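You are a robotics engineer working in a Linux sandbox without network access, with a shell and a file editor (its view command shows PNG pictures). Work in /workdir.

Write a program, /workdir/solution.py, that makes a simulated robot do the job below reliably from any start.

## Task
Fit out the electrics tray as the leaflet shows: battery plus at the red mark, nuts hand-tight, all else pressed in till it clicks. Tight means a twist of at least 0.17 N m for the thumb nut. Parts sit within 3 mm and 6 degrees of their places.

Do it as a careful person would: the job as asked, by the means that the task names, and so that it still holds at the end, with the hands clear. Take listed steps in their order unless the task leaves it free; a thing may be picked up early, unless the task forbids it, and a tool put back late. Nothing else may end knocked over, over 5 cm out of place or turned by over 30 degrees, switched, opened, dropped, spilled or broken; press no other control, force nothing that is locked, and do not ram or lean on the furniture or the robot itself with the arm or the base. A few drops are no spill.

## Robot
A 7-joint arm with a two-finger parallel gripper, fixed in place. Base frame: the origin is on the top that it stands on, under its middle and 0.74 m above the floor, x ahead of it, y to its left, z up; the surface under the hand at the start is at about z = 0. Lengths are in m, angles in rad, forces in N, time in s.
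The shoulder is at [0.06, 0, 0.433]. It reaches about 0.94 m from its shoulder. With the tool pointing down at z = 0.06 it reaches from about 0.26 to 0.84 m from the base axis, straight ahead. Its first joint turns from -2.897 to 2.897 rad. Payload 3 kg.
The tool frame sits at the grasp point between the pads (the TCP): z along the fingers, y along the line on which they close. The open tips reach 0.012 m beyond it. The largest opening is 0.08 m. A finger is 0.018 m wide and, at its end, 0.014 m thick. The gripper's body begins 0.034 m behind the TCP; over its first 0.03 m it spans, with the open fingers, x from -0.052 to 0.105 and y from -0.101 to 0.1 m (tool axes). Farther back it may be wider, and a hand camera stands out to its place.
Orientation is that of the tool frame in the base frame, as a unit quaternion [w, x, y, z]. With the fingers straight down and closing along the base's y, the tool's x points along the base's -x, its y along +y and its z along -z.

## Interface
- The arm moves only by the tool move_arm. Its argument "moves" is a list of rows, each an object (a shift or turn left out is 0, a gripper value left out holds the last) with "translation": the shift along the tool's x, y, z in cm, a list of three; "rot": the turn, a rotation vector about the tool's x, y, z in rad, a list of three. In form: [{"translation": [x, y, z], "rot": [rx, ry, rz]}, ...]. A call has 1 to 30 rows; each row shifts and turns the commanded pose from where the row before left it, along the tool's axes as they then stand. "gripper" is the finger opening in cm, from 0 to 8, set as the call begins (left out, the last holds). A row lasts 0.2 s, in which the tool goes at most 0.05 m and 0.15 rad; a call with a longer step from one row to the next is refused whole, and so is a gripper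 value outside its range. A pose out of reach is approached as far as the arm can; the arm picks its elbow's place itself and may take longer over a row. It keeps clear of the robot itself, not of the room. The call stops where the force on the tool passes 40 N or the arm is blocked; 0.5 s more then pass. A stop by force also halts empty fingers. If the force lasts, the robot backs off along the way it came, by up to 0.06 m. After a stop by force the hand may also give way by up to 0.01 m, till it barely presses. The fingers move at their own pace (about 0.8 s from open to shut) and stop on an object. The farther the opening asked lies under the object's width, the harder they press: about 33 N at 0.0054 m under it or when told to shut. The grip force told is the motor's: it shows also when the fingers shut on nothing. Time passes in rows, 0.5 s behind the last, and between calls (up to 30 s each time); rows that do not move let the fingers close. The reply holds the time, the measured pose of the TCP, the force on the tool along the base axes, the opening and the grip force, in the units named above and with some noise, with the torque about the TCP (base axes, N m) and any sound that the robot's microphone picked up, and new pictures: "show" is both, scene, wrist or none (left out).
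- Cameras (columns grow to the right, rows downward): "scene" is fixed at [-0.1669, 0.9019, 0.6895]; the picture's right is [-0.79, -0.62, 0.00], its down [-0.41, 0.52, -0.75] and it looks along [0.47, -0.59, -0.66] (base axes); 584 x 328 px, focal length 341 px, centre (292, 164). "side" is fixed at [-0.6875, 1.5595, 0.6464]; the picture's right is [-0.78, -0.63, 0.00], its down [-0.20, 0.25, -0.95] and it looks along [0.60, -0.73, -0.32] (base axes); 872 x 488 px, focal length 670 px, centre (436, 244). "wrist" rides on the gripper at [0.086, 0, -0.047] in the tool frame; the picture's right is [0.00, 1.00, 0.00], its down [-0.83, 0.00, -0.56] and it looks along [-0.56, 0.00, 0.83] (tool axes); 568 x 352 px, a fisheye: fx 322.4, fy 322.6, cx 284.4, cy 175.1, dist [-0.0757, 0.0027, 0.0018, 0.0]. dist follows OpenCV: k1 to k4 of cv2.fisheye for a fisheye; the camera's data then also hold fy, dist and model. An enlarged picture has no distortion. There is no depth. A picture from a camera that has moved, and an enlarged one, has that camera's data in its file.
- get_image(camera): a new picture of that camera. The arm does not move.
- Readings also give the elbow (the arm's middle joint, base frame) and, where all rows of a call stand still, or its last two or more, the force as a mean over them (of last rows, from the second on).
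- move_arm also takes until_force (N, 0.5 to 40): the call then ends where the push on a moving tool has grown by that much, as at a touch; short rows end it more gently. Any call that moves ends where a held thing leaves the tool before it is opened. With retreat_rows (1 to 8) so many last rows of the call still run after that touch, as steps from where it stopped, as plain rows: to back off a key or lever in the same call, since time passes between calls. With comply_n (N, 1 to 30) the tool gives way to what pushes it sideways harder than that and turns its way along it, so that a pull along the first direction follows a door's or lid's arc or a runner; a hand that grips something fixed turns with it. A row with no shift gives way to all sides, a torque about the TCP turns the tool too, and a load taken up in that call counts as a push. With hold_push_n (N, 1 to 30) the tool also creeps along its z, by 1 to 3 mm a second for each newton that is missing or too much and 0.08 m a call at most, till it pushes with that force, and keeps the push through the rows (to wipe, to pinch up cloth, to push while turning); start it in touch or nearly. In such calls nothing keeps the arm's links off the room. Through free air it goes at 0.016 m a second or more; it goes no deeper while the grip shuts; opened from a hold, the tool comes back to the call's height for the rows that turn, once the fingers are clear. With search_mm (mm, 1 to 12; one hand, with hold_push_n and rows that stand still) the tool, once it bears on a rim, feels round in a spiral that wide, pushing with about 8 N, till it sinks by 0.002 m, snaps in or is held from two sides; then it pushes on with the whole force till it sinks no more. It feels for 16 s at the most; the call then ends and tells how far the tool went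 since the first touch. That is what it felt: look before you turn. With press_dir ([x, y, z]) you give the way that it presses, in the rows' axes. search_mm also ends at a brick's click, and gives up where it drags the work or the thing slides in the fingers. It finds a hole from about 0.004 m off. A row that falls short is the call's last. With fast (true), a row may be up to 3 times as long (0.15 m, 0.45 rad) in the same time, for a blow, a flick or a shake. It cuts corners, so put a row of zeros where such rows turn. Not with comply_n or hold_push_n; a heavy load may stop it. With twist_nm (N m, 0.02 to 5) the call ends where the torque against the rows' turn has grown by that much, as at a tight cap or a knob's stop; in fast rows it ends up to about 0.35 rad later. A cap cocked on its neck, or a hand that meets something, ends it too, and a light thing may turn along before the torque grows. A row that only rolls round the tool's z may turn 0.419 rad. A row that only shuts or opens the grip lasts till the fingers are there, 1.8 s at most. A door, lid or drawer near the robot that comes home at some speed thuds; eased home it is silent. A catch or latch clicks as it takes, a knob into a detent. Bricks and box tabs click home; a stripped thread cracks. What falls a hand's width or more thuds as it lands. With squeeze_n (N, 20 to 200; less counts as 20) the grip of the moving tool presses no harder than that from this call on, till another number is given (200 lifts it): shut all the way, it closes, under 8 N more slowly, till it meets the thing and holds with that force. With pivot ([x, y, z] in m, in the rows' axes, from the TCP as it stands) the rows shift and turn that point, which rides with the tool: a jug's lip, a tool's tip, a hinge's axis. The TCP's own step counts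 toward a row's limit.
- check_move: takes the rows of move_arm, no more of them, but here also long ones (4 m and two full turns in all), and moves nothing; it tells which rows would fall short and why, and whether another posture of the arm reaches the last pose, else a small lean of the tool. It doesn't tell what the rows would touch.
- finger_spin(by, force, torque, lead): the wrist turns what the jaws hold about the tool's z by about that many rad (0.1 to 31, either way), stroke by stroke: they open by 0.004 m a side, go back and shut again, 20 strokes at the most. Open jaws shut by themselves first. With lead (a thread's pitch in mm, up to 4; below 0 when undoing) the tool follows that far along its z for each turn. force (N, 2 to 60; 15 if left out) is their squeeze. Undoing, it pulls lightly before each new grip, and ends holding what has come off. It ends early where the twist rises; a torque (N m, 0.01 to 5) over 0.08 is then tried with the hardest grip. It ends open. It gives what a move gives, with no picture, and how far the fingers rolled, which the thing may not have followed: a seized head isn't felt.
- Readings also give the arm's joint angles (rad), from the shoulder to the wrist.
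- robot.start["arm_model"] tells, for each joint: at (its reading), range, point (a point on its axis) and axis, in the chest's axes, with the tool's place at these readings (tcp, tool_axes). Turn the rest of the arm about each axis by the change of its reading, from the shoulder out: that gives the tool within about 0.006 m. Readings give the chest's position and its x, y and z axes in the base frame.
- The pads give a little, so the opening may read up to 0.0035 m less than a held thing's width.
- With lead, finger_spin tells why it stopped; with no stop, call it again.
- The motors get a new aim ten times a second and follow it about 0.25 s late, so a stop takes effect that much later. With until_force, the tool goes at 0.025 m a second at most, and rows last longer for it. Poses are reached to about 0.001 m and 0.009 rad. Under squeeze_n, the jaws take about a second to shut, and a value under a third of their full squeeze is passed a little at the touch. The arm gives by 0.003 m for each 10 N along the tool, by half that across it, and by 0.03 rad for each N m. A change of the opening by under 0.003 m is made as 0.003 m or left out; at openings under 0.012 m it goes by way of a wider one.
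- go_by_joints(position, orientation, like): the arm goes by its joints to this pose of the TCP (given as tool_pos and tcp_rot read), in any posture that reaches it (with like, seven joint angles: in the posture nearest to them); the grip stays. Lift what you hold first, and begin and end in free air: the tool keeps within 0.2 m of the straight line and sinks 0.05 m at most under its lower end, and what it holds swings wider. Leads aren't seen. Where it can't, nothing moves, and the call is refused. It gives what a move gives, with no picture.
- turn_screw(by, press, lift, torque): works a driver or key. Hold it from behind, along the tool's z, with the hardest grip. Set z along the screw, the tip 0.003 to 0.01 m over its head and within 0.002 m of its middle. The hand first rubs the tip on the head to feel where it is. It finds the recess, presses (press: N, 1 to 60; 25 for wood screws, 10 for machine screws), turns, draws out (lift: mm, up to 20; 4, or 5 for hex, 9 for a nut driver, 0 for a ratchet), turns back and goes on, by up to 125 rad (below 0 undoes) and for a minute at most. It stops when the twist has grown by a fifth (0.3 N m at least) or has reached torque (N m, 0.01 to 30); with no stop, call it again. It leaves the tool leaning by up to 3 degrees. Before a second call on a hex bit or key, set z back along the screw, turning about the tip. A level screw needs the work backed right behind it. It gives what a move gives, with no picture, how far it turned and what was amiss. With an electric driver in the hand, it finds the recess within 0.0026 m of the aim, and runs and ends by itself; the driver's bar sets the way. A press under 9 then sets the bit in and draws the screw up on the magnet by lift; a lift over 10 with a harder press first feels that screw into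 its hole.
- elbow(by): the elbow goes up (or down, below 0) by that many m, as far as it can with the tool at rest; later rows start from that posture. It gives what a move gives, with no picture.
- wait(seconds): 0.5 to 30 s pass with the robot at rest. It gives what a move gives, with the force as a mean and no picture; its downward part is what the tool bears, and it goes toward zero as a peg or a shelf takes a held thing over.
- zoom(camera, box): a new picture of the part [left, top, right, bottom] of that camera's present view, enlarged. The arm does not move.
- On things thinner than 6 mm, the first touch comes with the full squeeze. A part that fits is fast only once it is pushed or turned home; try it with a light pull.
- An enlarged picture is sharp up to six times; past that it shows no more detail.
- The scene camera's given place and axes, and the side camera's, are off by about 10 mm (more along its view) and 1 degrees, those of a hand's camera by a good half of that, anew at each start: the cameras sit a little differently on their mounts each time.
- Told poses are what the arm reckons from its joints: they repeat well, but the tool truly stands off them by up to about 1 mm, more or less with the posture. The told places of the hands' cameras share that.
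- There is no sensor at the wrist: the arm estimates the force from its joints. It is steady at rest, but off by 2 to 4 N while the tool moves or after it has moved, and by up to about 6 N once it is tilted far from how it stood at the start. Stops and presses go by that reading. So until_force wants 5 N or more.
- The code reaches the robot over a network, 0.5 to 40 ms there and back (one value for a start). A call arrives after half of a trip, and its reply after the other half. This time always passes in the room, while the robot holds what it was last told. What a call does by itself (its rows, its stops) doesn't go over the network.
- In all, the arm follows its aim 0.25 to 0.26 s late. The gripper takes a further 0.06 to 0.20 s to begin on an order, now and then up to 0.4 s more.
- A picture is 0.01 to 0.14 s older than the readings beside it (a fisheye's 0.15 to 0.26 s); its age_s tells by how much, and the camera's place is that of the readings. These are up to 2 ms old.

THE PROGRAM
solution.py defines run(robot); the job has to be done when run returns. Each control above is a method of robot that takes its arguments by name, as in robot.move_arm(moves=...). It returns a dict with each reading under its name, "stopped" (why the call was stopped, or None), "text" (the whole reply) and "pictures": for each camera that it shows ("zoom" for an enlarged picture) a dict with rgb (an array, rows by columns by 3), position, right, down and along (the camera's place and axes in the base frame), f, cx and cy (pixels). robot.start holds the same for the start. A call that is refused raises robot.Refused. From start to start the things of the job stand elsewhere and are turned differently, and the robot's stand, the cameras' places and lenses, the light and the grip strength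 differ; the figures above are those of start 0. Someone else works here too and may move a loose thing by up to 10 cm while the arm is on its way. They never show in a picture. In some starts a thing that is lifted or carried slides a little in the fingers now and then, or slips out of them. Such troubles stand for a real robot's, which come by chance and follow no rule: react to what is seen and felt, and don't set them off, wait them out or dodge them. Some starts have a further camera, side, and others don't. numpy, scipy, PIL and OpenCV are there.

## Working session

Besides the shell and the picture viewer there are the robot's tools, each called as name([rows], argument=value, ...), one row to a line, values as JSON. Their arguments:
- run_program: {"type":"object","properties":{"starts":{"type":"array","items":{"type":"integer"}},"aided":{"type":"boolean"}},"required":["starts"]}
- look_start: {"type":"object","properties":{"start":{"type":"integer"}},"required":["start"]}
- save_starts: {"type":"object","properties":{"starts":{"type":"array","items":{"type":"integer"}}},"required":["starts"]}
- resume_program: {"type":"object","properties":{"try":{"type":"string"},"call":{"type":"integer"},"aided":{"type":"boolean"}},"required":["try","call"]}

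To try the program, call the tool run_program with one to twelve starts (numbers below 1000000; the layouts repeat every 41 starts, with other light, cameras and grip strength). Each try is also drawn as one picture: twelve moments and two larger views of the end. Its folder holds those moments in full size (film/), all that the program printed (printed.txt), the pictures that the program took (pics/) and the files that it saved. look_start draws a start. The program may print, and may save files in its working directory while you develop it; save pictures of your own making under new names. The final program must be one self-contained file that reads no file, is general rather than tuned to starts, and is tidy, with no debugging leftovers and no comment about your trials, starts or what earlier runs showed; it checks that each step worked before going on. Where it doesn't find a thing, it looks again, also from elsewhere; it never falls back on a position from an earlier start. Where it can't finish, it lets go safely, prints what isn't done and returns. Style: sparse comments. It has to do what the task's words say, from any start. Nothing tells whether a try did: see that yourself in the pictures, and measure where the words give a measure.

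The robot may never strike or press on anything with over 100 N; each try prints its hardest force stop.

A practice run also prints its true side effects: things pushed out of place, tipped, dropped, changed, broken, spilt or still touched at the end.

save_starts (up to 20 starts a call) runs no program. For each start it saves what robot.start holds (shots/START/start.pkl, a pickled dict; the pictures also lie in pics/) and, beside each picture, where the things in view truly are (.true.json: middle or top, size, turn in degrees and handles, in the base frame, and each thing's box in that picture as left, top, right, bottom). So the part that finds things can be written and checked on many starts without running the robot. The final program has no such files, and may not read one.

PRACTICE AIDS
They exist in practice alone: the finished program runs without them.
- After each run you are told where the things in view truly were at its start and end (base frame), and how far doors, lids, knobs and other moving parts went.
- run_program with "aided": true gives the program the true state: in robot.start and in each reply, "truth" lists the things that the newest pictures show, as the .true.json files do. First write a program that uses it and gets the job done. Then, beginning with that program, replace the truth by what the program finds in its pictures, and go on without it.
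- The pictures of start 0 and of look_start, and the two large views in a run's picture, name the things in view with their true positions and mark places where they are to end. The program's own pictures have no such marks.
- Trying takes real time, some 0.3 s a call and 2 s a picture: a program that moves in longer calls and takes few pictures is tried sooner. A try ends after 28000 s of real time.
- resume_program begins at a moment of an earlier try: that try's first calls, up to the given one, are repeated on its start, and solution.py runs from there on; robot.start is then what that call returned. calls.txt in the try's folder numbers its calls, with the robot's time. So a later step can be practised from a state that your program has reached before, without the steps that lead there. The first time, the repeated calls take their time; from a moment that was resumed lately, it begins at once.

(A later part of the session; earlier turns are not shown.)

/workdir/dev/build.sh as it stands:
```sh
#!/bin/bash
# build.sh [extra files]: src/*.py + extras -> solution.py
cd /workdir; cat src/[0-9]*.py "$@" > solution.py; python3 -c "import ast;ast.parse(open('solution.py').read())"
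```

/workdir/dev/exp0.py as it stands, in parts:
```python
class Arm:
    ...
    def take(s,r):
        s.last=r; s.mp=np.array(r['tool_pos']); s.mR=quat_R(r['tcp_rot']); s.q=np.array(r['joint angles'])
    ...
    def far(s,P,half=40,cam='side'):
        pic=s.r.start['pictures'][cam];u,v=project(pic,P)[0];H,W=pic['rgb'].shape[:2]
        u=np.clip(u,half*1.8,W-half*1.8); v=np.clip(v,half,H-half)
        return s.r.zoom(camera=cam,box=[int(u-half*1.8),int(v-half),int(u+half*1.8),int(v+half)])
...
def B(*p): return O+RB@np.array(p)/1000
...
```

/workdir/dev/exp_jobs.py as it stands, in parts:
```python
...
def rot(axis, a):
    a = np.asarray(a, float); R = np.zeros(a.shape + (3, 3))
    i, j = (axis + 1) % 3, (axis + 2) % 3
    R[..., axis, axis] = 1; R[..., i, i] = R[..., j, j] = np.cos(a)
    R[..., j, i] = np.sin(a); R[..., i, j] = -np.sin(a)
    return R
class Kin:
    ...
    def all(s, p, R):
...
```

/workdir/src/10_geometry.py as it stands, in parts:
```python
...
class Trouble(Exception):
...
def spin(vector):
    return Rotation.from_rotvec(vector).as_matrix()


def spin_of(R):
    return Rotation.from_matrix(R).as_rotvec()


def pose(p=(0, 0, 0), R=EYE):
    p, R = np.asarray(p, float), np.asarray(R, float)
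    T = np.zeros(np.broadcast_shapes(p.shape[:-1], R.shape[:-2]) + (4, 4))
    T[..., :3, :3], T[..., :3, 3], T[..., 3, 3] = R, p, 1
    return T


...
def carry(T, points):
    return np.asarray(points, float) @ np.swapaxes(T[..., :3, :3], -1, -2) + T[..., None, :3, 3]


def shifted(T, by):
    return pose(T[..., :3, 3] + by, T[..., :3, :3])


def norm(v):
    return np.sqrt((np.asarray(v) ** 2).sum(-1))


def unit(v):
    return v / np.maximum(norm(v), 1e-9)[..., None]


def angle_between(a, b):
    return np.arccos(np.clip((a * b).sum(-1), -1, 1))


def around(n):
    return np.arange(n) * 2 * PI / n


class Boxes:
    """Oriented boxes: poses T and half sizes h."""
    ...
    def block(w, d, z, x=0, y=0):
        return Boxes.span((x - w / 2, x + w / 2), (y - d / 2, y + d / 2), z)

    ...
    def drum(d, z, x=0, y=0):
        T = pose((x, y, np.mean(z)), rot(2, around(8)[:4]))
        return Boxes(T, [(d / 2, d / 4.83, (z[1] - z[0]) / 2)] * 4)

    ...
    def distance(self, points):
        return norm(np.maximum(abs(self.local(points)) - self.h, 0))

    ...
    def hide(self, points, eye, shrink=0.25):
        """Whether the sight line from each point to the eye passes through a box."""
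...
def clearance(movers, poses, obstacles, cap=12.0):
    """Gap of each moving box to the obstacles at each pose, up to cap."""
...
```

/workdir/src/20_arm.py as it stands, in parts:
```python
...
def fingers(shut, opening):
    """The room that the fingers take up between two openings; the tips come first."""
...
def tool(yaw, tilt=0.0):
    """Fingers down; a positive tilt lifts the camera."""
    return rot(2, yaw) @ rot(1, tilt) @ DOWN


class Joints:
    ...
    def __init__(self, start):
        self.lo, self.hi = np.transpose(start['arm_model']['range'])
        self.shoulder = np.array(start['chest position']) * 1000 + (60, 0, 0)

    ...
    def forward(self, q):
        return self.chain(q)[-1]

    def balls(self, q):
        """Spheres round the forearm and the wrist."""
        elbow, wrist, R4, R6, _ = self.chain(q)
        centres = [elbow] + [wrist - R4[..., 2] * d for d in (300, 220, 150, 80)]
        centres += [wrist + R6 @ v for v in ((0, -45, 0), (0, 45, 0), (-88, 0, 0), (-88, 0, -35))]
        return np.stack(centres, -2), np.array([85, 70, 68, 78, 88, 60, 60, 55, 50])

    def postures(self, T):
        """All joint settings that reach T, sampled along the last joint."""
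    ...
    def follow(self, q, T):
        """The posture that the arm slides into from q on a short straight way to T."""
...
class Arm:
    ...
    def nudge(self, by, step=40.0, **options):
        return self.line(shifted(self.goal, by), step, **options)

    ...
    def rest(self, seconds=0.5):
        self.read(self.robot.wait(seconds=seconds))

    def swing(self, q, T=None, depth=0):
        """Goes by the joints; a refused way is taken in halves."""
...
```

```bash
cd /workdir; cat > src/30_seeing.py <<'EOF'
# ---------------------------------------------------------------- seeing

class Shape:
    """Sample points on the edges of boxes and turned solids."""
    CREASE, SMOOTH, FLAT = range(3)

    def __init__(self, step):
        self.step = step
        self.solids = Boxes()
        self.p, self.t, self.n1, self.n2, self.out = (np.zeros((0, 3)) for _ in range(5))
        self.kind, self.toned, self.weight, self.fillet = (np.zeros(0) for _ in range(4))

    def add(self, p, **columns):
        self.p = np.r_[self.p, p]
        for name, value in columns.items():
            old = getattr(self, name)
            setattr(self, name, np.r_[old, np.broadcast_to(value, (len(p),) + old.shape[1:])])

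    def edge(self, a, b, n1, n2, out, kind, toned, weight=1.0, fillet=0.0):
        length = norm(b - a)
        n = max(1, int(round(length / self.step)))
        self.add(a + np.outer((np.arange(n) + 0.5) / n, b - a), t=unit(b - a), n1=n1, n2=n2, out=out,
                 kind=kind, toned=toned, weight=weight * length / n, fillet=fillet)

    def box(self, w, d, z, x=0, y=0, toned=True, weight=1.0, fillet=0.0):
        box = Boxes.block(w, d, z, x, y)
        c, h = box.T[0, :3, 3], box.h[0] - fillet
        for k, s1, s2 in itertools.product(range(3), (-1, 1), (-1, 1)):
            n1, n2 = s1 * EYE[(k + 1) % 3], s2 * EYE[(k + 2) % 3]
            if h[k] > 0.8:
                middle, half = c + (n1 + n2) * h, EYE[k] * h
                self.edge(middle - half, middle + half, n1, n2, unit(n1 + n2), self.CREASE, toned, weight, fillet)
        self.solids += Boxes(box.T, box.h - 1.1 * fillet)
        return self

    def patch(self, w, h, centre, across=EYE[0], normal=UP, toned=True):
        u, v, c = np.array(across, float), np.cross(normal, across), np.array(centre, float)
        for out, far, side in ((u, w, v * h), (-u, w, v * h), (v, h, u * w), (-v, h, u * w)):
            self.edge(c + (out * far - side) / 2, c + (out * far + side) / 2, normal, normal, out, self.FLAT, toned)
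        return self

    def circle(self, r, z, x, y, n1, n2, kind, toned, weight=1.0):
        a = around(max(12, int(2 * PI * r / self.step)))
        radial = np.c_[np.cos(a), np.sin(a), 0 * a]
        n1, n2 = (radial * n[0] + UP * n[1] for n in (n1, n2))
        self.add(radial * r + (x, y, z), t=np.cross(UP, radial), n1=n1, n2=n2,
                 out=radial if kind == self.FLAT else unit(n1 + n2), kind=kind, toned=toned,
                 weight=weight * 2 * PI * r / len(a), fillet=0)

    def ring(self, d, z, x=0, y=0, facing=1, toned=False, weight=1.0):
        self.circle(d / 2, z, x, y, (0, facing), (0, facing), self.FLAT, toned, weight)
        return self

    def turned(self, profile, x=0, y=0, toned=True):
        """A solid of revolution; the profile lists (diameter, z) from the foot up."""
        rz = np.array(profile, float) / (2, 1)
        normals = [(0, -1)] + [unit(np.array([v[1], -v[0]])) for v in np.diff(rz, axis=0)] + [(0, 1)]
        for i, (r, z) in enumerate(rz):
            self.circle(r, z, x, y, normals[i], normals[i + 1], self.CREASE, toned)
        for (r, z0), (r1, z1) in zip(rz, rz[1:]):
            if r == r1:
                self.solids += Boxes.drum(1.84 * r, (z0, z1), x, y)
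                for a in around(32):
                    n, n1, n2 = rot(2, a + np.array([0, -PI / 32, PI / 32]))[:, :, 0]
                    self.edge(n * r + (x, y, z0), n * r + (x, y, z1), n1, n2, n, self.SMOOTH, toned)
        return self

    def seen_from(self, eye):
        """Which samples show from the eye (or from each of several), and which lie on the outline."""
        sight = eye[..., None, :] - self.p
        a, b = (sight * self.n1).sum(-1) > 0, (sight * self.n2).sum(-1) > 0
        shown = np.where(self.kind == self.SMOOTH, a != b, a | b)
        index = np.nonzero(shown)
        eyes = np.broadcast_to(eye[..., None, :], sight.shape)[index]
        shown[index] = ~self.solids.hide(self.p[index[-1]], eyes)
        return shown, (a != b) | (self.kind == self.FLAT)


def sample(image, uv):
    uv = uv.astype(np.float32)
    flat = uv.reshape(len(uv), -1, 2)
    return cv2.remap(image, flat, None, cv2.INTER_LINEAR, borderMode=cv2.BORDER_REPLICATE).reshape(
        uv.shape[:-1] + image.shape[2:])


class View:
    """Enlarged wrist pictures from one place, joined into one pinhole picture."""

    def __init__(self, pictures, told, opening):
        first = pictures[0]
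        self.told, self.opening = told, opening
        axes = Rotation.from_matrix(np.transpose([first['right'], first['down'], first['along']])).as_matrix()
        self.mount = pose(np.array(first['position']) * 1000, axes)
        self.f = min(p['f'] for p in pictures)
        frames = np.array([(np.array([[0, 0], p['rgb'].shape[1::-1]]) - (p['cx'], p['cy'])) / p['f']
                           for p in pictures]) * self.f
        corner = frames[:, 0].min(0)
        size = tuple(int(v) for v in np.round(frames[:, 1].max(0) - corner))
        self.c = -corner - 0.5
        total, weight = np.zeros(size[::-1] + (3,), np.float32), np.zeros(size[::-1], np.float32)
        for p, frame in zip(pictures, frames):
            k = self.f / p['f']
            M = np.c_[np.eye(2) * k, frame[0] - corner + 0.5 * k - 0.5]
            ramps = [np.minimum(np.arange(n) + 1, n - np.arange(n)) for n in p['rgb'].shape[:2]]
            w = cv2.warpAffine(np.outer(*ramps).astype(np.float32), M, size)
            total += cv2.warpAffine(p['rgb'], M, size, borderMode=cv2.BORDER_REPLICATE) * w[..., None]
            weight += w
        self.valid = (weight > 0).astype(np.uint8)
        self.rgb = (total / np.maximum(weight, 1e-6)[..., None] + 0.5).astype(np.uint8)
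        self.T = self.mount
        self.blockers = Boxes()

    @property
    def eye(self):
        return self.T[:3, 3]

    def pixel(self, points):
        """Pixels of points that are given in the camera's frame."""
        return points[..., :2] / np.maximum(points[..., 2:], 1) * self.f + self.c

    def project(self, points):
        return self.pixel(carry(inv(self.T), points))

    def holds(self, uv):
        size = np.array(self.valid.shape[::-1])
        i = np.clip(uv, 0, size - 1).astype(int)
        return ((uv > 2) & (uv < size - 3)).all(-1) & (self.valid[i[..., 1], i[..., 0]] > 0)

    def on_level(self, uv, z):
        rays = np.c_[(np.reshape(uv, (-1, 2)) - self.c) / self.f, np.ones(np.size(uv) // 2)] @ self.T[:3, :3].T
        return self.eye + rays * ((z - self.eye[2]) / rays[:, 2])[:, None]

    def plan(self, xs, ys, z):
        """The picture laid flat on the level z, and where it is valid."""
        X, Y = np.meshgrid(xs, ys)
        uv = self.project(np.stack([X, Y, np.broadcast_to(z, X.shape)], -1))
        return sample(self.rgb, uv), self.holds(uv)


class Patch:
    """The piece of a view round one thing, at a fixed number of mm to a pixel."""
    BINS = 8

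    def __init__(self, view, centre, radius, tone, grain=0.3, blockers=Boxes()):
        self.view = view
        self.blockers = (view.blockers + blockers)
        middle = carry(inv(view.T), [centre])[0]
        scale = min(1.0, middle[2] / view.f / grain)
        half = radius * view.f * norm(middle) / middle[2] ** 2
        size = view.rgb.shape[1::-1]
        lo = np.clip(view.pixel(middle) - half, 0, np.subtract(size, 8)).astype(int)
        hi = np.maximum(np.clip(view.pixel(middle) + half, 0, size).astype(int), lo + 8)
        rgb = view.rgb[lo[1]:hi[1], lo[0]:hi[0]].astype(np.float32)
        rgb = cv2.resize(rgb, None, fx=scale, fy=scale, interpolation=cv2.INTER_AREA) if scale < 0.95 else rgb
        scale = scale if scale < 0.95 else 1.0
        self.lo, self.scale = lo, scale
        self.f, self.c = view.f * scale, (view.c + 0.5 - lo) * scale - 0.5
        self.grain = middle[2] / self.f
        self.rgb = cv2.GaussianBlur(rgb, (0, 0), 0.7)
        self.image = np.dstack([np.log(self.rgb + 14), tone(self.rgb)]).astype(np.float32)
        self.maps = {}

    def pixel(self, points):
        return points[..., :2] / np.maximum(points[..., 2:], 1) * self.f + self.c

    def outline(self, shape, M, index, rim):
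        """Camera-frame points and outward picture normals of samples; M takes the shape to the camera."""
        R = np.swapaxes(M[..., :3, :3], -1, -2)
        p, t, out = shape.p[index] @ R + M[..., None, :3, 3], shape.t[index] @ R, shape.out[index] @ R
        n = unit(np.cross(t, p))
        n *= np.where((n * out).sum(-1) < 0, -1, 1)[..., None]
        p = p + np.where(rim[..., None], n, out) * shape.fillet[index][:, None]
        return p, unit(n[..., :2]), norm(np.cross(t, unit(p)))

    def open_to_view(self, p):
        uv = self.pixel(p)
        inside = ((uv > 1) & (uv < np.array(self.image.shape[1::-1]) - 2)).all(-1)
        return inside & self.view.holds(self.view.pixel(p))

    def marks(self, shape, M, reach):
        """For each sample that shows, the nearest good edge along its normal."""
        shown, rim = shape.seen_from(inv(M)[:3, 3])
        index = np.nonzero(shown)[0]
        p, n, length = self.outline(shape, M, index, rim[index])
        keep = self.open_to_view(p)
        if len(self.blockers.h):
            keep &= ~self.blockers.hide(carry(self.view.T, p), self.view.eye, 0.4)
        if keep.sum() < 2:
            return None
        index, p, n, length = index[keep], p[keep], n[keep], length[keep]
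        span = max(1, int(round(reach / self.grain)))
        s = np.arange(-span - 2, span + 3)
        line = self.pixel(p)[:, None] + n[:, None] * s[:, None]
        along = n[:, None, ::-1] * (1, -1)
        profile = sum(sample(self.image, line + along * k) for k in (-1.5, 0, 1.5)) / 3
        slope = (profile[:, 2:] - profile[:, :-2]) / 2
        plain, toned = norm(slope[..., :3]), -slope[..., 3]
        signed = (rim[index] & (shape.toned[index] > 0))[:, None]
        strength = np.where(signed, 0.3 * plain + np.maximum(toned, 0), plain)
        left, mid, right = strength[:, :-2], strength[:, 1:-1], strength[:, 2:]
        quality = mid ** 2 / (mid ** 2 + 0.03 ** 2) * ((mid >= left) & (mid >= right))
        best = (quality * np.sqrt(mid / mid.max(1, keepdims=True).clip(1e-6))
                * np.exp(-0.7 * (s[2:-2] / span) ** 2)).argmax(1)
        a, b, c, quality = (v[np.arange(len(p)), best] for v in (left, mid, right, quality))
        offset = s[2:-2][best] + np.clip(0.5 * (c - a) / np.maximum(2 * b - a - c, 1e-6), -0.5, 0.5)
        weight = shape.weight[index] * length * np.where(signed[:, 0], 1, 0.5)
        return dict(p=carry(inv(M), p), n=n, at=(self.pixel(p) * n).sum(1) + offset, mm=p[:, 2] / self.f,
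                    offset=offset, quality=quality, weight=weight, signed=signed[:, 0])

    def edge_maps(self, slack):
        """Edge evidence by direction, spread over slack mm: plain first, then by the fall of the tone."""
        if slack not in self.maps:
            gx, gy = (cv2.Sobel(self.image, -1, *d, scale=0.125) for d in ((1, 0), (0, 1)))
            energy = (gx[..., :3] ** 2 + gy[..., :3] ** 2).sum(2)
            fall = gx[..., 3] ** 2 + gy[..., 3] ** 2
            plain, toned = [], []
            for a in around(2 * self.BINS):
                d = gx * np.float32(np.cos(a)) + gy * np.float32(np.sin(a))
                if a < PI - 0.01:
                    e = (d[..., :3] ** 2).sum(2)
                    plain.append((e / (energy + 1e-6)) ** 4 * e / (e + 0.04 ** 2))
                e = np.maximum(-d[..., 3], 0) ** 2
                toned.append((e / (fall + 1e-6)) ** 4 * e / (e + 0.06 ** 2))
            r = max(1, int(round(slack / self.grain * 0.6)))
            disc = cv2.getStructuringElement(cv2.MORPH_ELLIPSE, (2 * r + 1, 2 * r + 1))
            maps = np.array([cv2.GaussianBlur(cv2.dilate(cv2.GaussianBlur(m, (0, 0), 0.8), disc), (0, 0), 0.6 * r)
                             for m in plain + toned])
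            plain, toned = maps[:self.BINS], maps[self.BINS:]
            plain = np.tile(plain - 0.5 * plain.mean(0), (2, 1, 1))
            maps = np.r_[plain, 0.35 * plain + toned - 0.5 * toned.mean(0)]
            maps[:, [0, -1]] = maps[:, :, [0, -1]] = 0.15
            self.maps[slack] = maps
        return self.maps[slack]

    def sweep(self, shape, poses, shifts, slack):
        """Edge evidence for every pose at every shift."""
        maps = self.edge_maps(slack)
        _, rows, columns = maps.shape
        M = inv(self.view.T) @ poses
        shown, rim = shape.seen_from(inv(M)[:, :3, 3])
        p, n, length = self.outline(shape, M, slice(None), rim)
        signed = rim & (shape.toned > 0)
        layer = np.round(np.arctan2(n[..., 1], n[..., 0]) * self.BINS / PI).astype(int) % (2 * self.BINS)
        layer = (layer + 2 * self.BINS * signed) * rows * columns
        weight = shape.weight * length * np.where(signed, 1, 0.5)
        owner = np.nonzero(shown)[0]
        p, layer, weight = p[shown].astype(np.float32), layer[shown], weight[shown]
        scores = np.zeros((len(poses), len(shifts)))
        for j, (dx, dy, dz) in enumerate((shifts @ self.view.T[:3, :3]).astype(np.float32)):
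            k = np.float32(self.f) / (p[:, 2] + dz)
            u = np.clip((p[:, 0] + dx) * k + np.float32(self.c[0] + 0.5), 0, columns - 1).astype(np.int32)
            v = np.clip((p[:, 1] + dy) * k + np.float32(self.c[1] + 0.5), 0, rows - 1).astype(np.int32)
            scores[:, j] = np.bincount(owner, (maps.take(layer + v * columns + u) - 0.2) * weight, len(poses))
        return scores


def align(shape, patches, place, spread, reaches, x=None):
    """Adjusts the numbers x, each expected within its spread, till the shape's edges meet the pictures'.

    place(x) gives the shape's pose in each patch's camera frame."""
    spread = np.array(spread, float)
    x = np.zeros(len(spread)) if x is None else np.array(x, float)
    for reach in reaches:
        found = [(i, patch, patch.marks(shape, M, reach)) for i, (patch, M) in enumerate(zip(patches, place(x)))]
        found = [item for item in found if item[2]]
        if not found:
            break

        def misses(x):
            M = place(x)
            return np.concatenate([((patch.pixel(carry(M[i], m['p'])) * m['n']).sum(1) - m['at']) * m['mm']
                                   for i, patch, m in found])

        trust = np.concatenate([m['quality'] * m['weight'] for _, _, m in found]) / 8
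        r = misses(x)
        J = np.transpose([(misses(x + d) - r) * 1e3 for d in np.diag(spread * 1e-3)])
        step = np.zeros(len(x))
        for sigma in np.maximum(reach * np.array([1, 0.5, 0.35, 0.25]), 0.12):
            w = trust / sigma ** 2 / (1 + ((r + J @ step) / sigma) ** 2) ** 1.5
            step = np.linalg.solve(J.T * w @ J + np.eye(len(x)), -(J.T * w @ r) - x / spread)
        x = x + step * spread
    return x


def moved(T, x, centre):
    """T shifted by x[:3] and turned by x[3:] about one of its own points."""
    R = spin(x[3:6]) @ T[:3, :3]
    return pose(T[:3, 3] + x[:3] + (T[:3, :3] - R) @ centre, R)


def fit(shape, patches, T, spread, reaches, centre=np.zeros(3)):
    cameras = inv(np.array([patch.view.T for patch in patches]))
    return moved(T, align(shape, patches, lambda x: cameras @ moved(T, x, centre), spread, reaches), centre)


def support(shape, patches, T):
    """The length of edge that the pictures confirm at this pose, and the length that should show."""
    good = due = 0.0
    for patch in patches:
        m = patch.marks(shape, inv(patch.view.T) @ T, 0.7)
        if m:
            good += (m['weight'] * m['quality'] / (1 + (m['offset'] * m['mm'] / 0.45) ** 4)).sum()
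            due += m['weight'].sum()
    return good, due


def grid(*axes):
    return np.array(list(itertools.product(*axes)), float)


def steps(reach, step):
    return np.arange(-round(reach / step), round(reach / step) + 1) * step


def brightness(rgb):
    return np.log(rgb.max(-1) + 14)


EOF
cat > src/40_bench.py <<'EOF'
# ---------------------------------------------------------------- the bench

BOARD_TOP, PLATE_TOP = 9.0, 25.0
FUSE_SOCKETS = [(-108 + 20 * i, -48, 12.1, 26.1, 35) for i in range(6)]
SOCKETS = FUSE_SOCKETS + [(-100, 4, 37.2, 31.2, 40.6), (-35, 4, 37.2, 31.2, 40.6),
                          (95, -40, 29.1, 29.1, 37), (95, 58, 37.1, 21.1, 37)]
ROUND_SOCKET = (30, 4, 36, 40.5)
STUDS = [(-115, 67), (25, 67)]
STUD_TOP = 131.0
LABELS = [(x, -77, 16.5, 12.6) for x, *_ in FUSE_SOCKETS] + [(-120, 42, 22.4, 22.4)]
HOLDERS = ([(180 + 31 * i, -10, 13, 27, 19) for i in range(6)]
           + [(190, 50, 39, 33, 24), (255, 50, 39, 33, 24), (205, 115, 39, 23, 21), (300, 115, 31, 31, 21)])
ROUND_HOLDER = (320, 50, 38, 24)


def walls(x, y, w, d, top, foot, thick=3.0):
    boxes = Boxes()
    for s in (-0.5, 0.5):
        boxes += Boxes.block(thick, d, (foot, top), x + s * (w - thick), y)
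        boxes += Boxes.block(w, thick, (foot, top), x, y + s * (d - thick))
    return boxes


def round_wall(x, y, d, top, foot):
    R = rot(2, around(12))
    return Boxes(pose(R[:, :, 0] * (d / 2 - 1.5) + (x, y, (top + foot) / 2), R), [(1.5, d / 7.5, (top - foot) / 2)] * 12)


GROUND = (Boxes.span((-570, 600), (-355, 445), (-40, 0))
          + Boxes.span((-360, 360), (-110, 160), (-5, BOARD_TOP))
          + Boxes.block(290, 200, (0, 18)) + Boxes.block(280, 190, (0, PLATE_TOP)))
FITTINGS = sum([walls(*s, PLATE_TOP) for s in SOCKETS] + [walls(*h, BOARD_TOP) for h in HOLDERS]
               + [Boxes.block(6, 6, (PLATE_TOP, STUD_TOP), *s) for s in STUDS]
               + [Boxes.block(6, 30, (PLATE_TOP, 33), -58 + s, -48) for s in (-61, 61)]
               + [Boxes.block(6, 30, (BOARD_TOP, 16), -265 + s, 40) for s in (-45, 45)],
               Boxes.span((-360, 360), (152, 160), (0, 23)) + walls(-45, 58, 122, 47, 49, PLATE_TOP)
               + round_wall(*ROUND_SOCKET, PLATE_TOP) + round_wall(*ROUND_HOLDER, BOARD_TOP))
ROOM = (Boxes(pose((0, 333.5, 119), rot(0, -0.524)), (213, 30, 156))
        + Boxes.span((-900, 900), (440, 600), (0, 1500)) + Boxes.span((600, 1100), (-360, 440), (0, 130)))
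STAND = (Boxes.span((-260, 144), (-131, 216), (66, 98)) + Boxes.drum(190, (98, 250), 40, 0)
         + Boxes.drum(170, (250, 520), 60, 0) + Boxes.block(90, 90, (66, 1200), -170, 170))


def tray_shape(step):
    shape = Shape(step)
    for x, y, w, d, top in SOCKETS:
        shape.box(w, d, (PLATE_TOP, top), x, y)
    x, y, d, top = ROUND_SOCKET
    shape.turned([(d, PLATE_TOP), (d, top)], x, y)
    for x, y, w, d in LABELS:
        shape.patch(w, d, (x, y, PLATE_TOP))
    return shape


TRAY, ROUGH_TRAY = tray_shape(4), tray_shape(9)
TRAY_MIDDLE = np.array([-10, -10, 30.0])


def tray_candidates(view, count=4):
    """Likely poses of the tray in a view from high above, best first."""
    grain = 4.0
    centre = view.on_level(np.array(view.rgb.shape[1::-1]) / 2, 30)[0]
    xs, ys = centre[0] + steps(700, grain), centre[1] + steps(700, grain)
    rgb, valid = view.plan(xs, ys, 30)
    image = brightness(rgb.astype(np.float32))
    image[~valid] = np.median(image[valid])
    image = cv2.GaussianBlur(image, (0, 0), 1.0)
    model = np.ones((440, 440), np.float32)
    model[120:320, 75:365] = 0
    x, y, d, _ = ROUND_SOCKET
    cv2.circle(model, (220 + x, 220 + y), 17, 1.6, 3)
    for level, thickness, marks in ((1.6, 3, SOCKETS), (1.3, -1, LABELS)):
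        for x, y, w, d, *_ in marks:
            a, b = (np.round(220 + np.array([x, y]) + s * np.array([w - 2, d - 2]) / 2).astype(int) for s in (-1, 1))
            cv2.rectangle(model, tuple(a.tolist()), tuple(b.tolist()), level, thickness)
    model = cv2.GaussianBlur(model, (0, 0), grain)
    X, Y = np.meshgrid(*[steps(184, grain)] * 2)
    found = []
    for yaw in around(120):
        uv = np.stack([X, Y], -1) @ rot(2, yaw)[:2, :2]
        mask = (abs(uv) < (157, 110)).all(-1)
        template = sample(model, uv + 220)
        template = ((template - template[mask].mean()) * mask).astype(np.float32)
        mask = mask.astype(np.float32)
        total, squares = (cv2.matchTemplate(v, mask, cv2.TM_CCORR) for v in (image, image ** 2))
        spread = np.sqrt(np.maximum(squares - total ** 2 / mask.sum(), 0.03 * mask.sum()))
        score = cv2.matchTemplate(image, template, cv2.TM_CCORR) / spread / np.linalg.norm(template)
        i, j = np.unravel_index(score.argmax(), score.shape)
        found.append((score[i, j], pose((xs[j + len(X) // 2], ys[i + len(X) // 2], 0), rot(2, yaw))))
    best = []
    for score, T in sorted(found, key=lambda item: -item[0]):
        if all(abs(T - other)[:3, :3].max() > 0.3 for _, other in best):
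            best.append((score, T))
    return best[:count]


def tray_in(view, T, reach=21, blockers=Boxes()):
    """The tray's pose near T in one view, and the share of its edges that the picture confirms."""
    centre = carry(T, [TRAY_MIDDLE])[0]
    patch = Patch(view, centre, 170, brightness, 0.5, blockers)
    sight = unit(centre - view.eye)
    for slack, far, turn in ((3, reach, 0.06), (1.5, 3, 0.015)):
        poses = np.array([moved(T, np.r_[sight * depth, 0, 0, yaw], TRAY_MIDDLE)
                          for yaw in steps(turn, slack / 150) for depth in steps(far * 0.8, 2 * slack)])
        shifts = grid(steps(far, slack), steps(far, slack), [0])
        scores = patch.sweep(ROUGH_TRAY, poses, shifts, slack)
        i, j = np.unravel_index(scores.argmax(), scores.shape)
        T = shifted(poses[i], shifts[j])
    T = fit(TRAY, [patch], T, [8, 8, 8, 0.02, 0.02, 0.02], (2.5, 1.5, 1, 0.6), TRAY_MIDDLE)
    good, due = support(TRAY, [patch], T)
    return T, good / max(due, 300)


EOF
cat > src/50_station.py <<'EOF'
# ---------------------------------------------------------------- moving about and looking

class Station:
    """The arm and its camera at the bench."""

    def __init__(self, robot):
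        self.robot = robot
        self.arm = Arm(robot)
        self.joints = self.arm.joints
        self.lens = robot.start['pictures']['wrist']
        self.mount = inv(self.arm.told) @ View([self.lens], None, 0).mount
        self.correction = np.eye(4)
        self.fixed = STAND
        self.loose = Boxes()
        self.load = Boxes()

    def obstacles(self):
        return self.fixed + self.loose

    def arm_clearance(self, q, obstacles=None):
        centres, radii = self.joints.balls(q)
        obstacles = self.obstacles() if obstacles is None else obstacles
        return (obstacles.distance(carry(self.arm.base, centres)).min(-1) - radii).min(-1)

    def posture(self, T, also=(), obstacles=None, margin=12):
        """The easiest clear posture at T from which the other poses can be reached, and its strain."""
        to_base = inv(self.arm.base)
        q = self.joints.postures(to_base @ T)
        strain = self.joints.strain(q)
        for _ in range(5):
            if not len(q) or strain.min() > 3:
                break
            best = strain.argmin()
            way = [q[best]]
            for other in also:
                way.append(self.joints.follow(way[-1], to_base @ other))
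                if way[-1] is None or self.joints.slack(way[-1]) < 0.04:
                    break
            else:
                if self.arm_clearance(np.array(way), obstacles).min() > margin:
                    return way[-1], float(self.joints.strain(np.array(way)).max())
            keep = abs(q - q[best]).max(1) > 0.35
            q, strain = q[keep], strain[keep]
        return None, np.inf

    def way_is_clear(self, a, b, margin):
        q = a + np.linspace(0, 1, 6 + int(12 * abs(b - a).max()))[:, None] * (b - a)
        T = self.arm.base @ self.joints.forward(q)
        movers = fingers(self.arm.width, self.arm.width) + HAND + self.load
        gaps = clearance(movers, T, self.obstacles(), margin).min(1)
        links = self.arm_clearance(q)
        p = T[:, :3, 3]
        ends = np.minimum(gaps[0] + 0.15 * norm(p - p[0]), gaps[-1] + 0.15 * norm(p - p[-1]))
        return bool((gaps >= np.minimum(ends, margin) - 0.5).all() and links.min() >= min(links[0], links[-1], margin) - 3)

    def raised(self, q, height):
        T = self.arm.base @ self.joints.forward(q)
        if T[2, 3] >= height:
            return q
        outward = unit((T[:3, 3] - self.arm.base[:3, 3]) * (1, 1, 0))
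        for out in (0, 50, 110, -60):
            up = self.joints.follow(q, inv(self.arm.base) @ shifted(T, UP * (height - T[2, 3]) + outward * out))
            if up is not None and self.joints.slack(up) > 0.02:
                return up
        return q

    def travel(self, T, q=None):
        """Goes through free air to T, as low as is safe."""
        q = self.posture(T)[0] if q is None else q
        if q is None:
            raise Trouble('a place is out of reach')
        here = self.arm.q
        for height in (0, 110, 150, 190, 240, 300, 380):
            a, b = self.raised(here, height), self.raised(q, height)
            between = self.raised((a + b) / 2, height)
            for stops in ([], [between], [a], [b], [a, b], [a, between, b]):
                way = [here] + [s for s in stops if s is not here and s is not q] + [q]
                if all(self.way_is_clear(u, v, 22) for u, v in zip(way, way[1:])):
                    for stop in way[1:-1]:
                        self.arm.swing(stop)
                    return self.arm.swing(q, T)
        raise Trouble('no clear way to a place')

    def camera(self, T):
        return T @ self.mount @ self.correction

    def lens_pixel(self, points):
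        p = carry(inv(self.camera(self.arm.T)), points)
        theta = np.arctan2(norm(p[:, :2]), p[:, 2])
        radius = theta * (1 + self.lens['dist'][0] * theta ** 2) * self.lens['f']
        return unit(p[:, :2]) * radius[:, None] + (self.lens['cx'], self.lens['cy'])

    def shoot(self, boxes):
        self.arm.rest()
        pictures = [self.robot.zoom(camera='wrist', box=[int(v) for v in box])['pictures']['zoom'] for box in boxes]
        return self.register(View(pictures, self.arm.told, self.arm.width))

    def register(self, view):
        view.T = self.arm.base @ view.mount @ self.correction
        view.blockers = fingers(view.opening, view.opening).at(self.arm.base @ view.told)
        return view

    def shoot_wide(self, columns=2, rows=1):
        h, w = self.lens['rgb'].shape[:2]
        side = h if rows == 1 else 200
        return self.shoot([(x, y, x + side, y + side) for x in np.linspace(0, w - side, columns)
                           for y in np.linspace(0, h - side, rows)])

    def shoot_at(self, points):
        size = np.array(self.lens['rgb'].shape[1::-1])
        uv = self.lens_pixel(points)
        half = np.clip(np.ptp(uv, axis=0).max() / 2 + 4, 45, size[1] / 2)
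        middle = np.clip((uv.min(0) + uv.max(0)) / 2, half, size - half)
        return self.shoot([np.r_[middle - half, middle + half]])

    def viewpoint(self, target, distance, bearing, slant=0.55, freedom=0.8):
        """A clear pose from which the camera sees the target from about this bearing and slant."""
        options = grid(steps(freedom, 0.2), (0, -0.2, 0.2), (0, 0.25, 0.5, -0.25), (1, 1.25, 1.55, 2))
        turn, lower, tilt, far = options.T
        R = tool(bearing + turn + PI, tilt + np.minimum(0.6 - slant - lower, 0).clip(-0.3) * (slant > 0.7))
        sight = (rot(2, bearing + turn) @ rot(1, slant + lower))[:, :, 2]
        eyes = target + sight * (distance * far)[:, None]
        T = pose(eyes - R @ self.mount[:3, 3], R)
        off_axis = angle_between(-sight, R @ self.mount[:3, 2])
        cost = abs(turn) + 1.5 * abs(lower) + 0.8 * abs(tilt) + 1.5 * (far - 1) + 9 * (off_axis > 0.36)
        obstacles = self.obstacles()
        movers = fingers(self.arm.width, self.arm.width) + HAND + self.load
        cost += 9 * (clearance(movers, T, obstacles, 25).min(1) < 25)
        cost += 2 * obstacles.hide(target + sight * 22, eyes)
        best = (8, None, None)
        for i in np.argsort(cost):
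            if cost[i] >= best[0]:
                break
            q, strain = self.posture(T[i], margin=25)
            best = min(best, (cost[i] + strain, T[i], q), key=lambda item: item[0])
        if best[1] is None:
            raise Trouble('no place to look from')
        return best[1:]

    def find_tray(self):
        arm = self.arm
        if arm.T[2, 3] < 330:
            arm.nudge(UP * (330 - arm.T[2, 3]))
        for azimuth in (0.2, -0.6, 0.9, -1.4, 1.6):
            T = pose(rot(2, azimuth) @ (390, 0, 400), tool(azimuth, 0.45))
            arm.swing(self.posture(T)[0], T)
            view = self.shoot_wide()
            results = [tray_in(view, T, 9) for _, T in tray_candidates(view)]
            T, share = max(results, key=lambda item: item[1])
            if share > 0.3:
                return self.set_board(T)
        raise Trouble('the tray was not found')

    def set_board(self, T):
        """T is the board's pose in the robot's frame."""
        middle = carry(T, [TRAY_MIDDLE])[0]
        R = rot(2, np.arctan2(T[1, 0], T[0, 0]))
        self.arm.base = inv(pose((middle - R @ TRAY_MIDDLE) * (1, 1, 0), R))
        self.stand = STAND.at(self.arm.base)
        self.fixed = GROUND + FITTINGS + ROOM + self.stand

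    def calibrate(self):
        """Finds the camera's true place on the hand, and the tray's, from views all round the tray."""
        views, trays = [], []
        for bearing in (-PI / 2, PI, PI / 2, 0, 2.4, -0.8, 0.8, -2.4):
            if len(views) == 4:
                break
            try:
                self.travel(*self.viewpoint(TRAY_MIDDLE, 270, bearing, 0.45, 0.4))
            except Trouble:
                continue
            view = self.shoot_wide()
            T, share = tray_in(view, np.eye(4))
            if share > 0.4:
                views.append(view)
                trays.append(inv(view.T) @ T)
        if len(views) < 3:
            raise Trouble('the tray could not be measured')
        mounts = self.arm.base @ np.array([view.mount for view in views])
        zero = np.zeros(3)

        def board(x):
            return pose((x[6], x[7], 0), rot(2, x[8]))

        def place(x):
            return inv(mounts @ moved(np.eye(4), x, zero)) @ board(x)

        spread = np.array([6, 6, 12, 0.015, 0.015, 0.015, 30, 30, 0.1])
        probes = TRAY_MIDDLE + grid((-90, 90), (-50, 50), [0])
        x = np.zeros(9)
        for _ in range(3):
            miss = [carry(place(x + d), probes).ravel() for d in np.r_[[0 * x], np.diag(spread * 1e-3)]]
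            J, r = np.transpose(miss[1:] - miss[0]) * 1e3, miss[0] - carry(np.array(trays), probes).ravel()
            x += np.linalg.solve(J.T @ J + np.eye(9), -J.T @ r - x / spread) * spread
        patches = [Patch(view, TRAY_MIDDLE, 170, brightness, 0.3) for view in views]
        x = align(TRAY, patches, place, spread, (1.5, 1, 0.7), x)
        self.correction = moved(np.eye(4), x, zero)
        self.set_board(inv(self.arm.base) @ board(x))
        return [self.register(view) for view in views]


EOF
cat > dev/collect.py <<'EOF'
import pickle,time
def keep(name,obj): pickle.dump(obj,open(name+'.pkl','wb'))
def pack(v):
    d=dict(v.__dict__); d['rgb']=cv2.imencode('.png',v.rgb)[1]; d['valid']=cv2.imencode('.png',v.valid)[1]; d.pop('blockers'); return d
def run(robot):
    t0=time.time(); TR={}
    zoom=robot.zoom
    class R:
        def __getattr__(s,k): return getattr(robot,k)
        def zoom(s,**k):
            r=zoom(**k); TR['last']=r.get('truth',[]); TR.setdefault('all',[]).append(TR['last']); return r
    S=Station(R()); out=dict(views=[],tags=[],truth=[])
    shoot=S.shoot; tag=['find']
    def rec(b):
        TR['all']=[]; v=shoot(b); out['views'].append(v); out['tags'].append(tag[0]); out['truth'].append(TR['all']); return v
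    S.shoot=rec
    try:
        S.find_tray(); print('tray',inv(S.arm.base)[:3,3].round(1),round(time.time()-t0))
        S.loose=Boxes.span((-500,500),(-200,230),(0,110))
        tag[0]='cal'; S.calibrate(); B=inv(S.arm.base)
        print('cal',B[:3,3].round(1),np.degrees(np.arctan2(B[1,0],B[0,0])).round(2),S.correction[:3,3].round(1),spin_of(S.correction[:3,:3]).round(4),round(time.time()-t0))
        tag[0]='survey'
        for x,b in ((-300,0),(-300,PI),(0,PI),(0,0),(300,PI),(300,0)):
            S.travel(*S.viewpoint(np.array([x,20,10.]),400,b,0.45,0.8)); S.shoot_wide(3,2)
    finally:
        out['views']=[pack(v) for v in out['views']]; out['base']=S.arm.base; out['corr']=S.correction; out['start']={k:v for k,v in robot.start.items() if k!='pictures'}
        keep('data',out); print('time',round(time.time()-t0))
EOF
dev/build.sh dev/collect.py
```

```text
(no output)
```

run_program(starts=[3], aided=true)

```text
start 3: the program crashed; ended at 27 s after 21 calls; force stops 0; side effects: none; picture: runs/026_start3/film.png
truly, at the start (base frame, m): scooter battery middle [0.395, 0.645, 0.056], turned -90.0 degrees; hold-down bar middle [0.325, 0.645, 0.022], turned -90.0 degrees; five amp fuse middle [0.308, 0.155, 0.012], turned -11.0 degrees; ten amp fuse middle [0.307, 0.126, 0.012], turned -97.0 degrees; fifteen amp fuse middle [0.388, 0.024, 0.012], turned -83.0 degrees; ten amp fuse middle [0.426, 0.125, 0.012], turned 14.0 degrees; twenty amp fuse middle [0.275, 0.169, 0.018], turned -90.0 degrees; thirty amp fuse middle [0.332, 0.159, 0.012], turned 176.0 degrees; thumb nut middle [0.23, 0.694, 0.017], turned 175.0 degrees; thumb nut middle [0.261, 0.571, 0.017], turned -142.0 degrees; terminal cap middle [0.142, 0.66, 0.008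], turned 25.0 degrees; terminal cap middle [0.253, 0.616, 0.017], turned 60.0 degrees; square relay middle [0.417, 0.278, 0.021], turned -8.0 degrees; square relay middle [0.372, 0.157, 0.021], turned -6.0 degrees; ignition unit middle [0.482, 0.467, 0.012], turned -11.0 degrees; finned regulator middle [0.4, 0.08, 0.028], turned -90.0 degrees
truly, at the end (base frame, m): scooter battery middle [0.395, 0.645, 0.056], turned -90.0 degrees; hold-down bar middle [0.325, 0.645, 0.022], turned -90.0 degrees; five amp fuse middle [0.308, 0.155, 0.012], turned -11.0 degrees; ten amp fuse middle [0.307, 0.126, 0.012], turned -97.0 degrees; fifteen amp fuse middle [0.388, 0.024, 0.012], turned -83.0 degrees; ten amp fuse middle [0.426, 0.125, 0.012], turned 14.0 degrees; twenty amp fuse middle [0.275, 0.169, 0.018], turned -90.0 degrees; thirty amp fuse middle [0.332, 0.159, 0.012], turned 176.0 degrees; thumb nut middle [0.23, 0.694, 0.017], turned 175.0 degrees; thumb nut middle [0.261, 0.571, 0.017], turned -142.0 degrees; terminal cap middle [0.142, 0.66, 0.008], turned 25.0 degrees; terminal cap middle [0.253, 0.616, 0.017], turned 60.0 degrees; square relay middle [0.417, 0.278, 0.021], turned -8.0 degrees; square relay middle [0.372, 0.157, 0.021], turned -6.0 degrees; ignition unit middle [0.482, 0.467, 0.012], turned -11.0 degrees; finned regulator middle [0.4, 0.08, 0.028], turned -90.0 degrees
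time 40
Traceback (most recent call last):
  File "solution.py", line 1003, in run
    S.find_tray(); print('tray',inv(S.arm.base)[:3,3].round(1),round(time.time()-t0))
    ~~~~~~~~~~~^^
  File "solution.py", line 936, in find_tray
    raise Trouble('the tray was not found')
<run_path>.Trouble: the tray was not found
```

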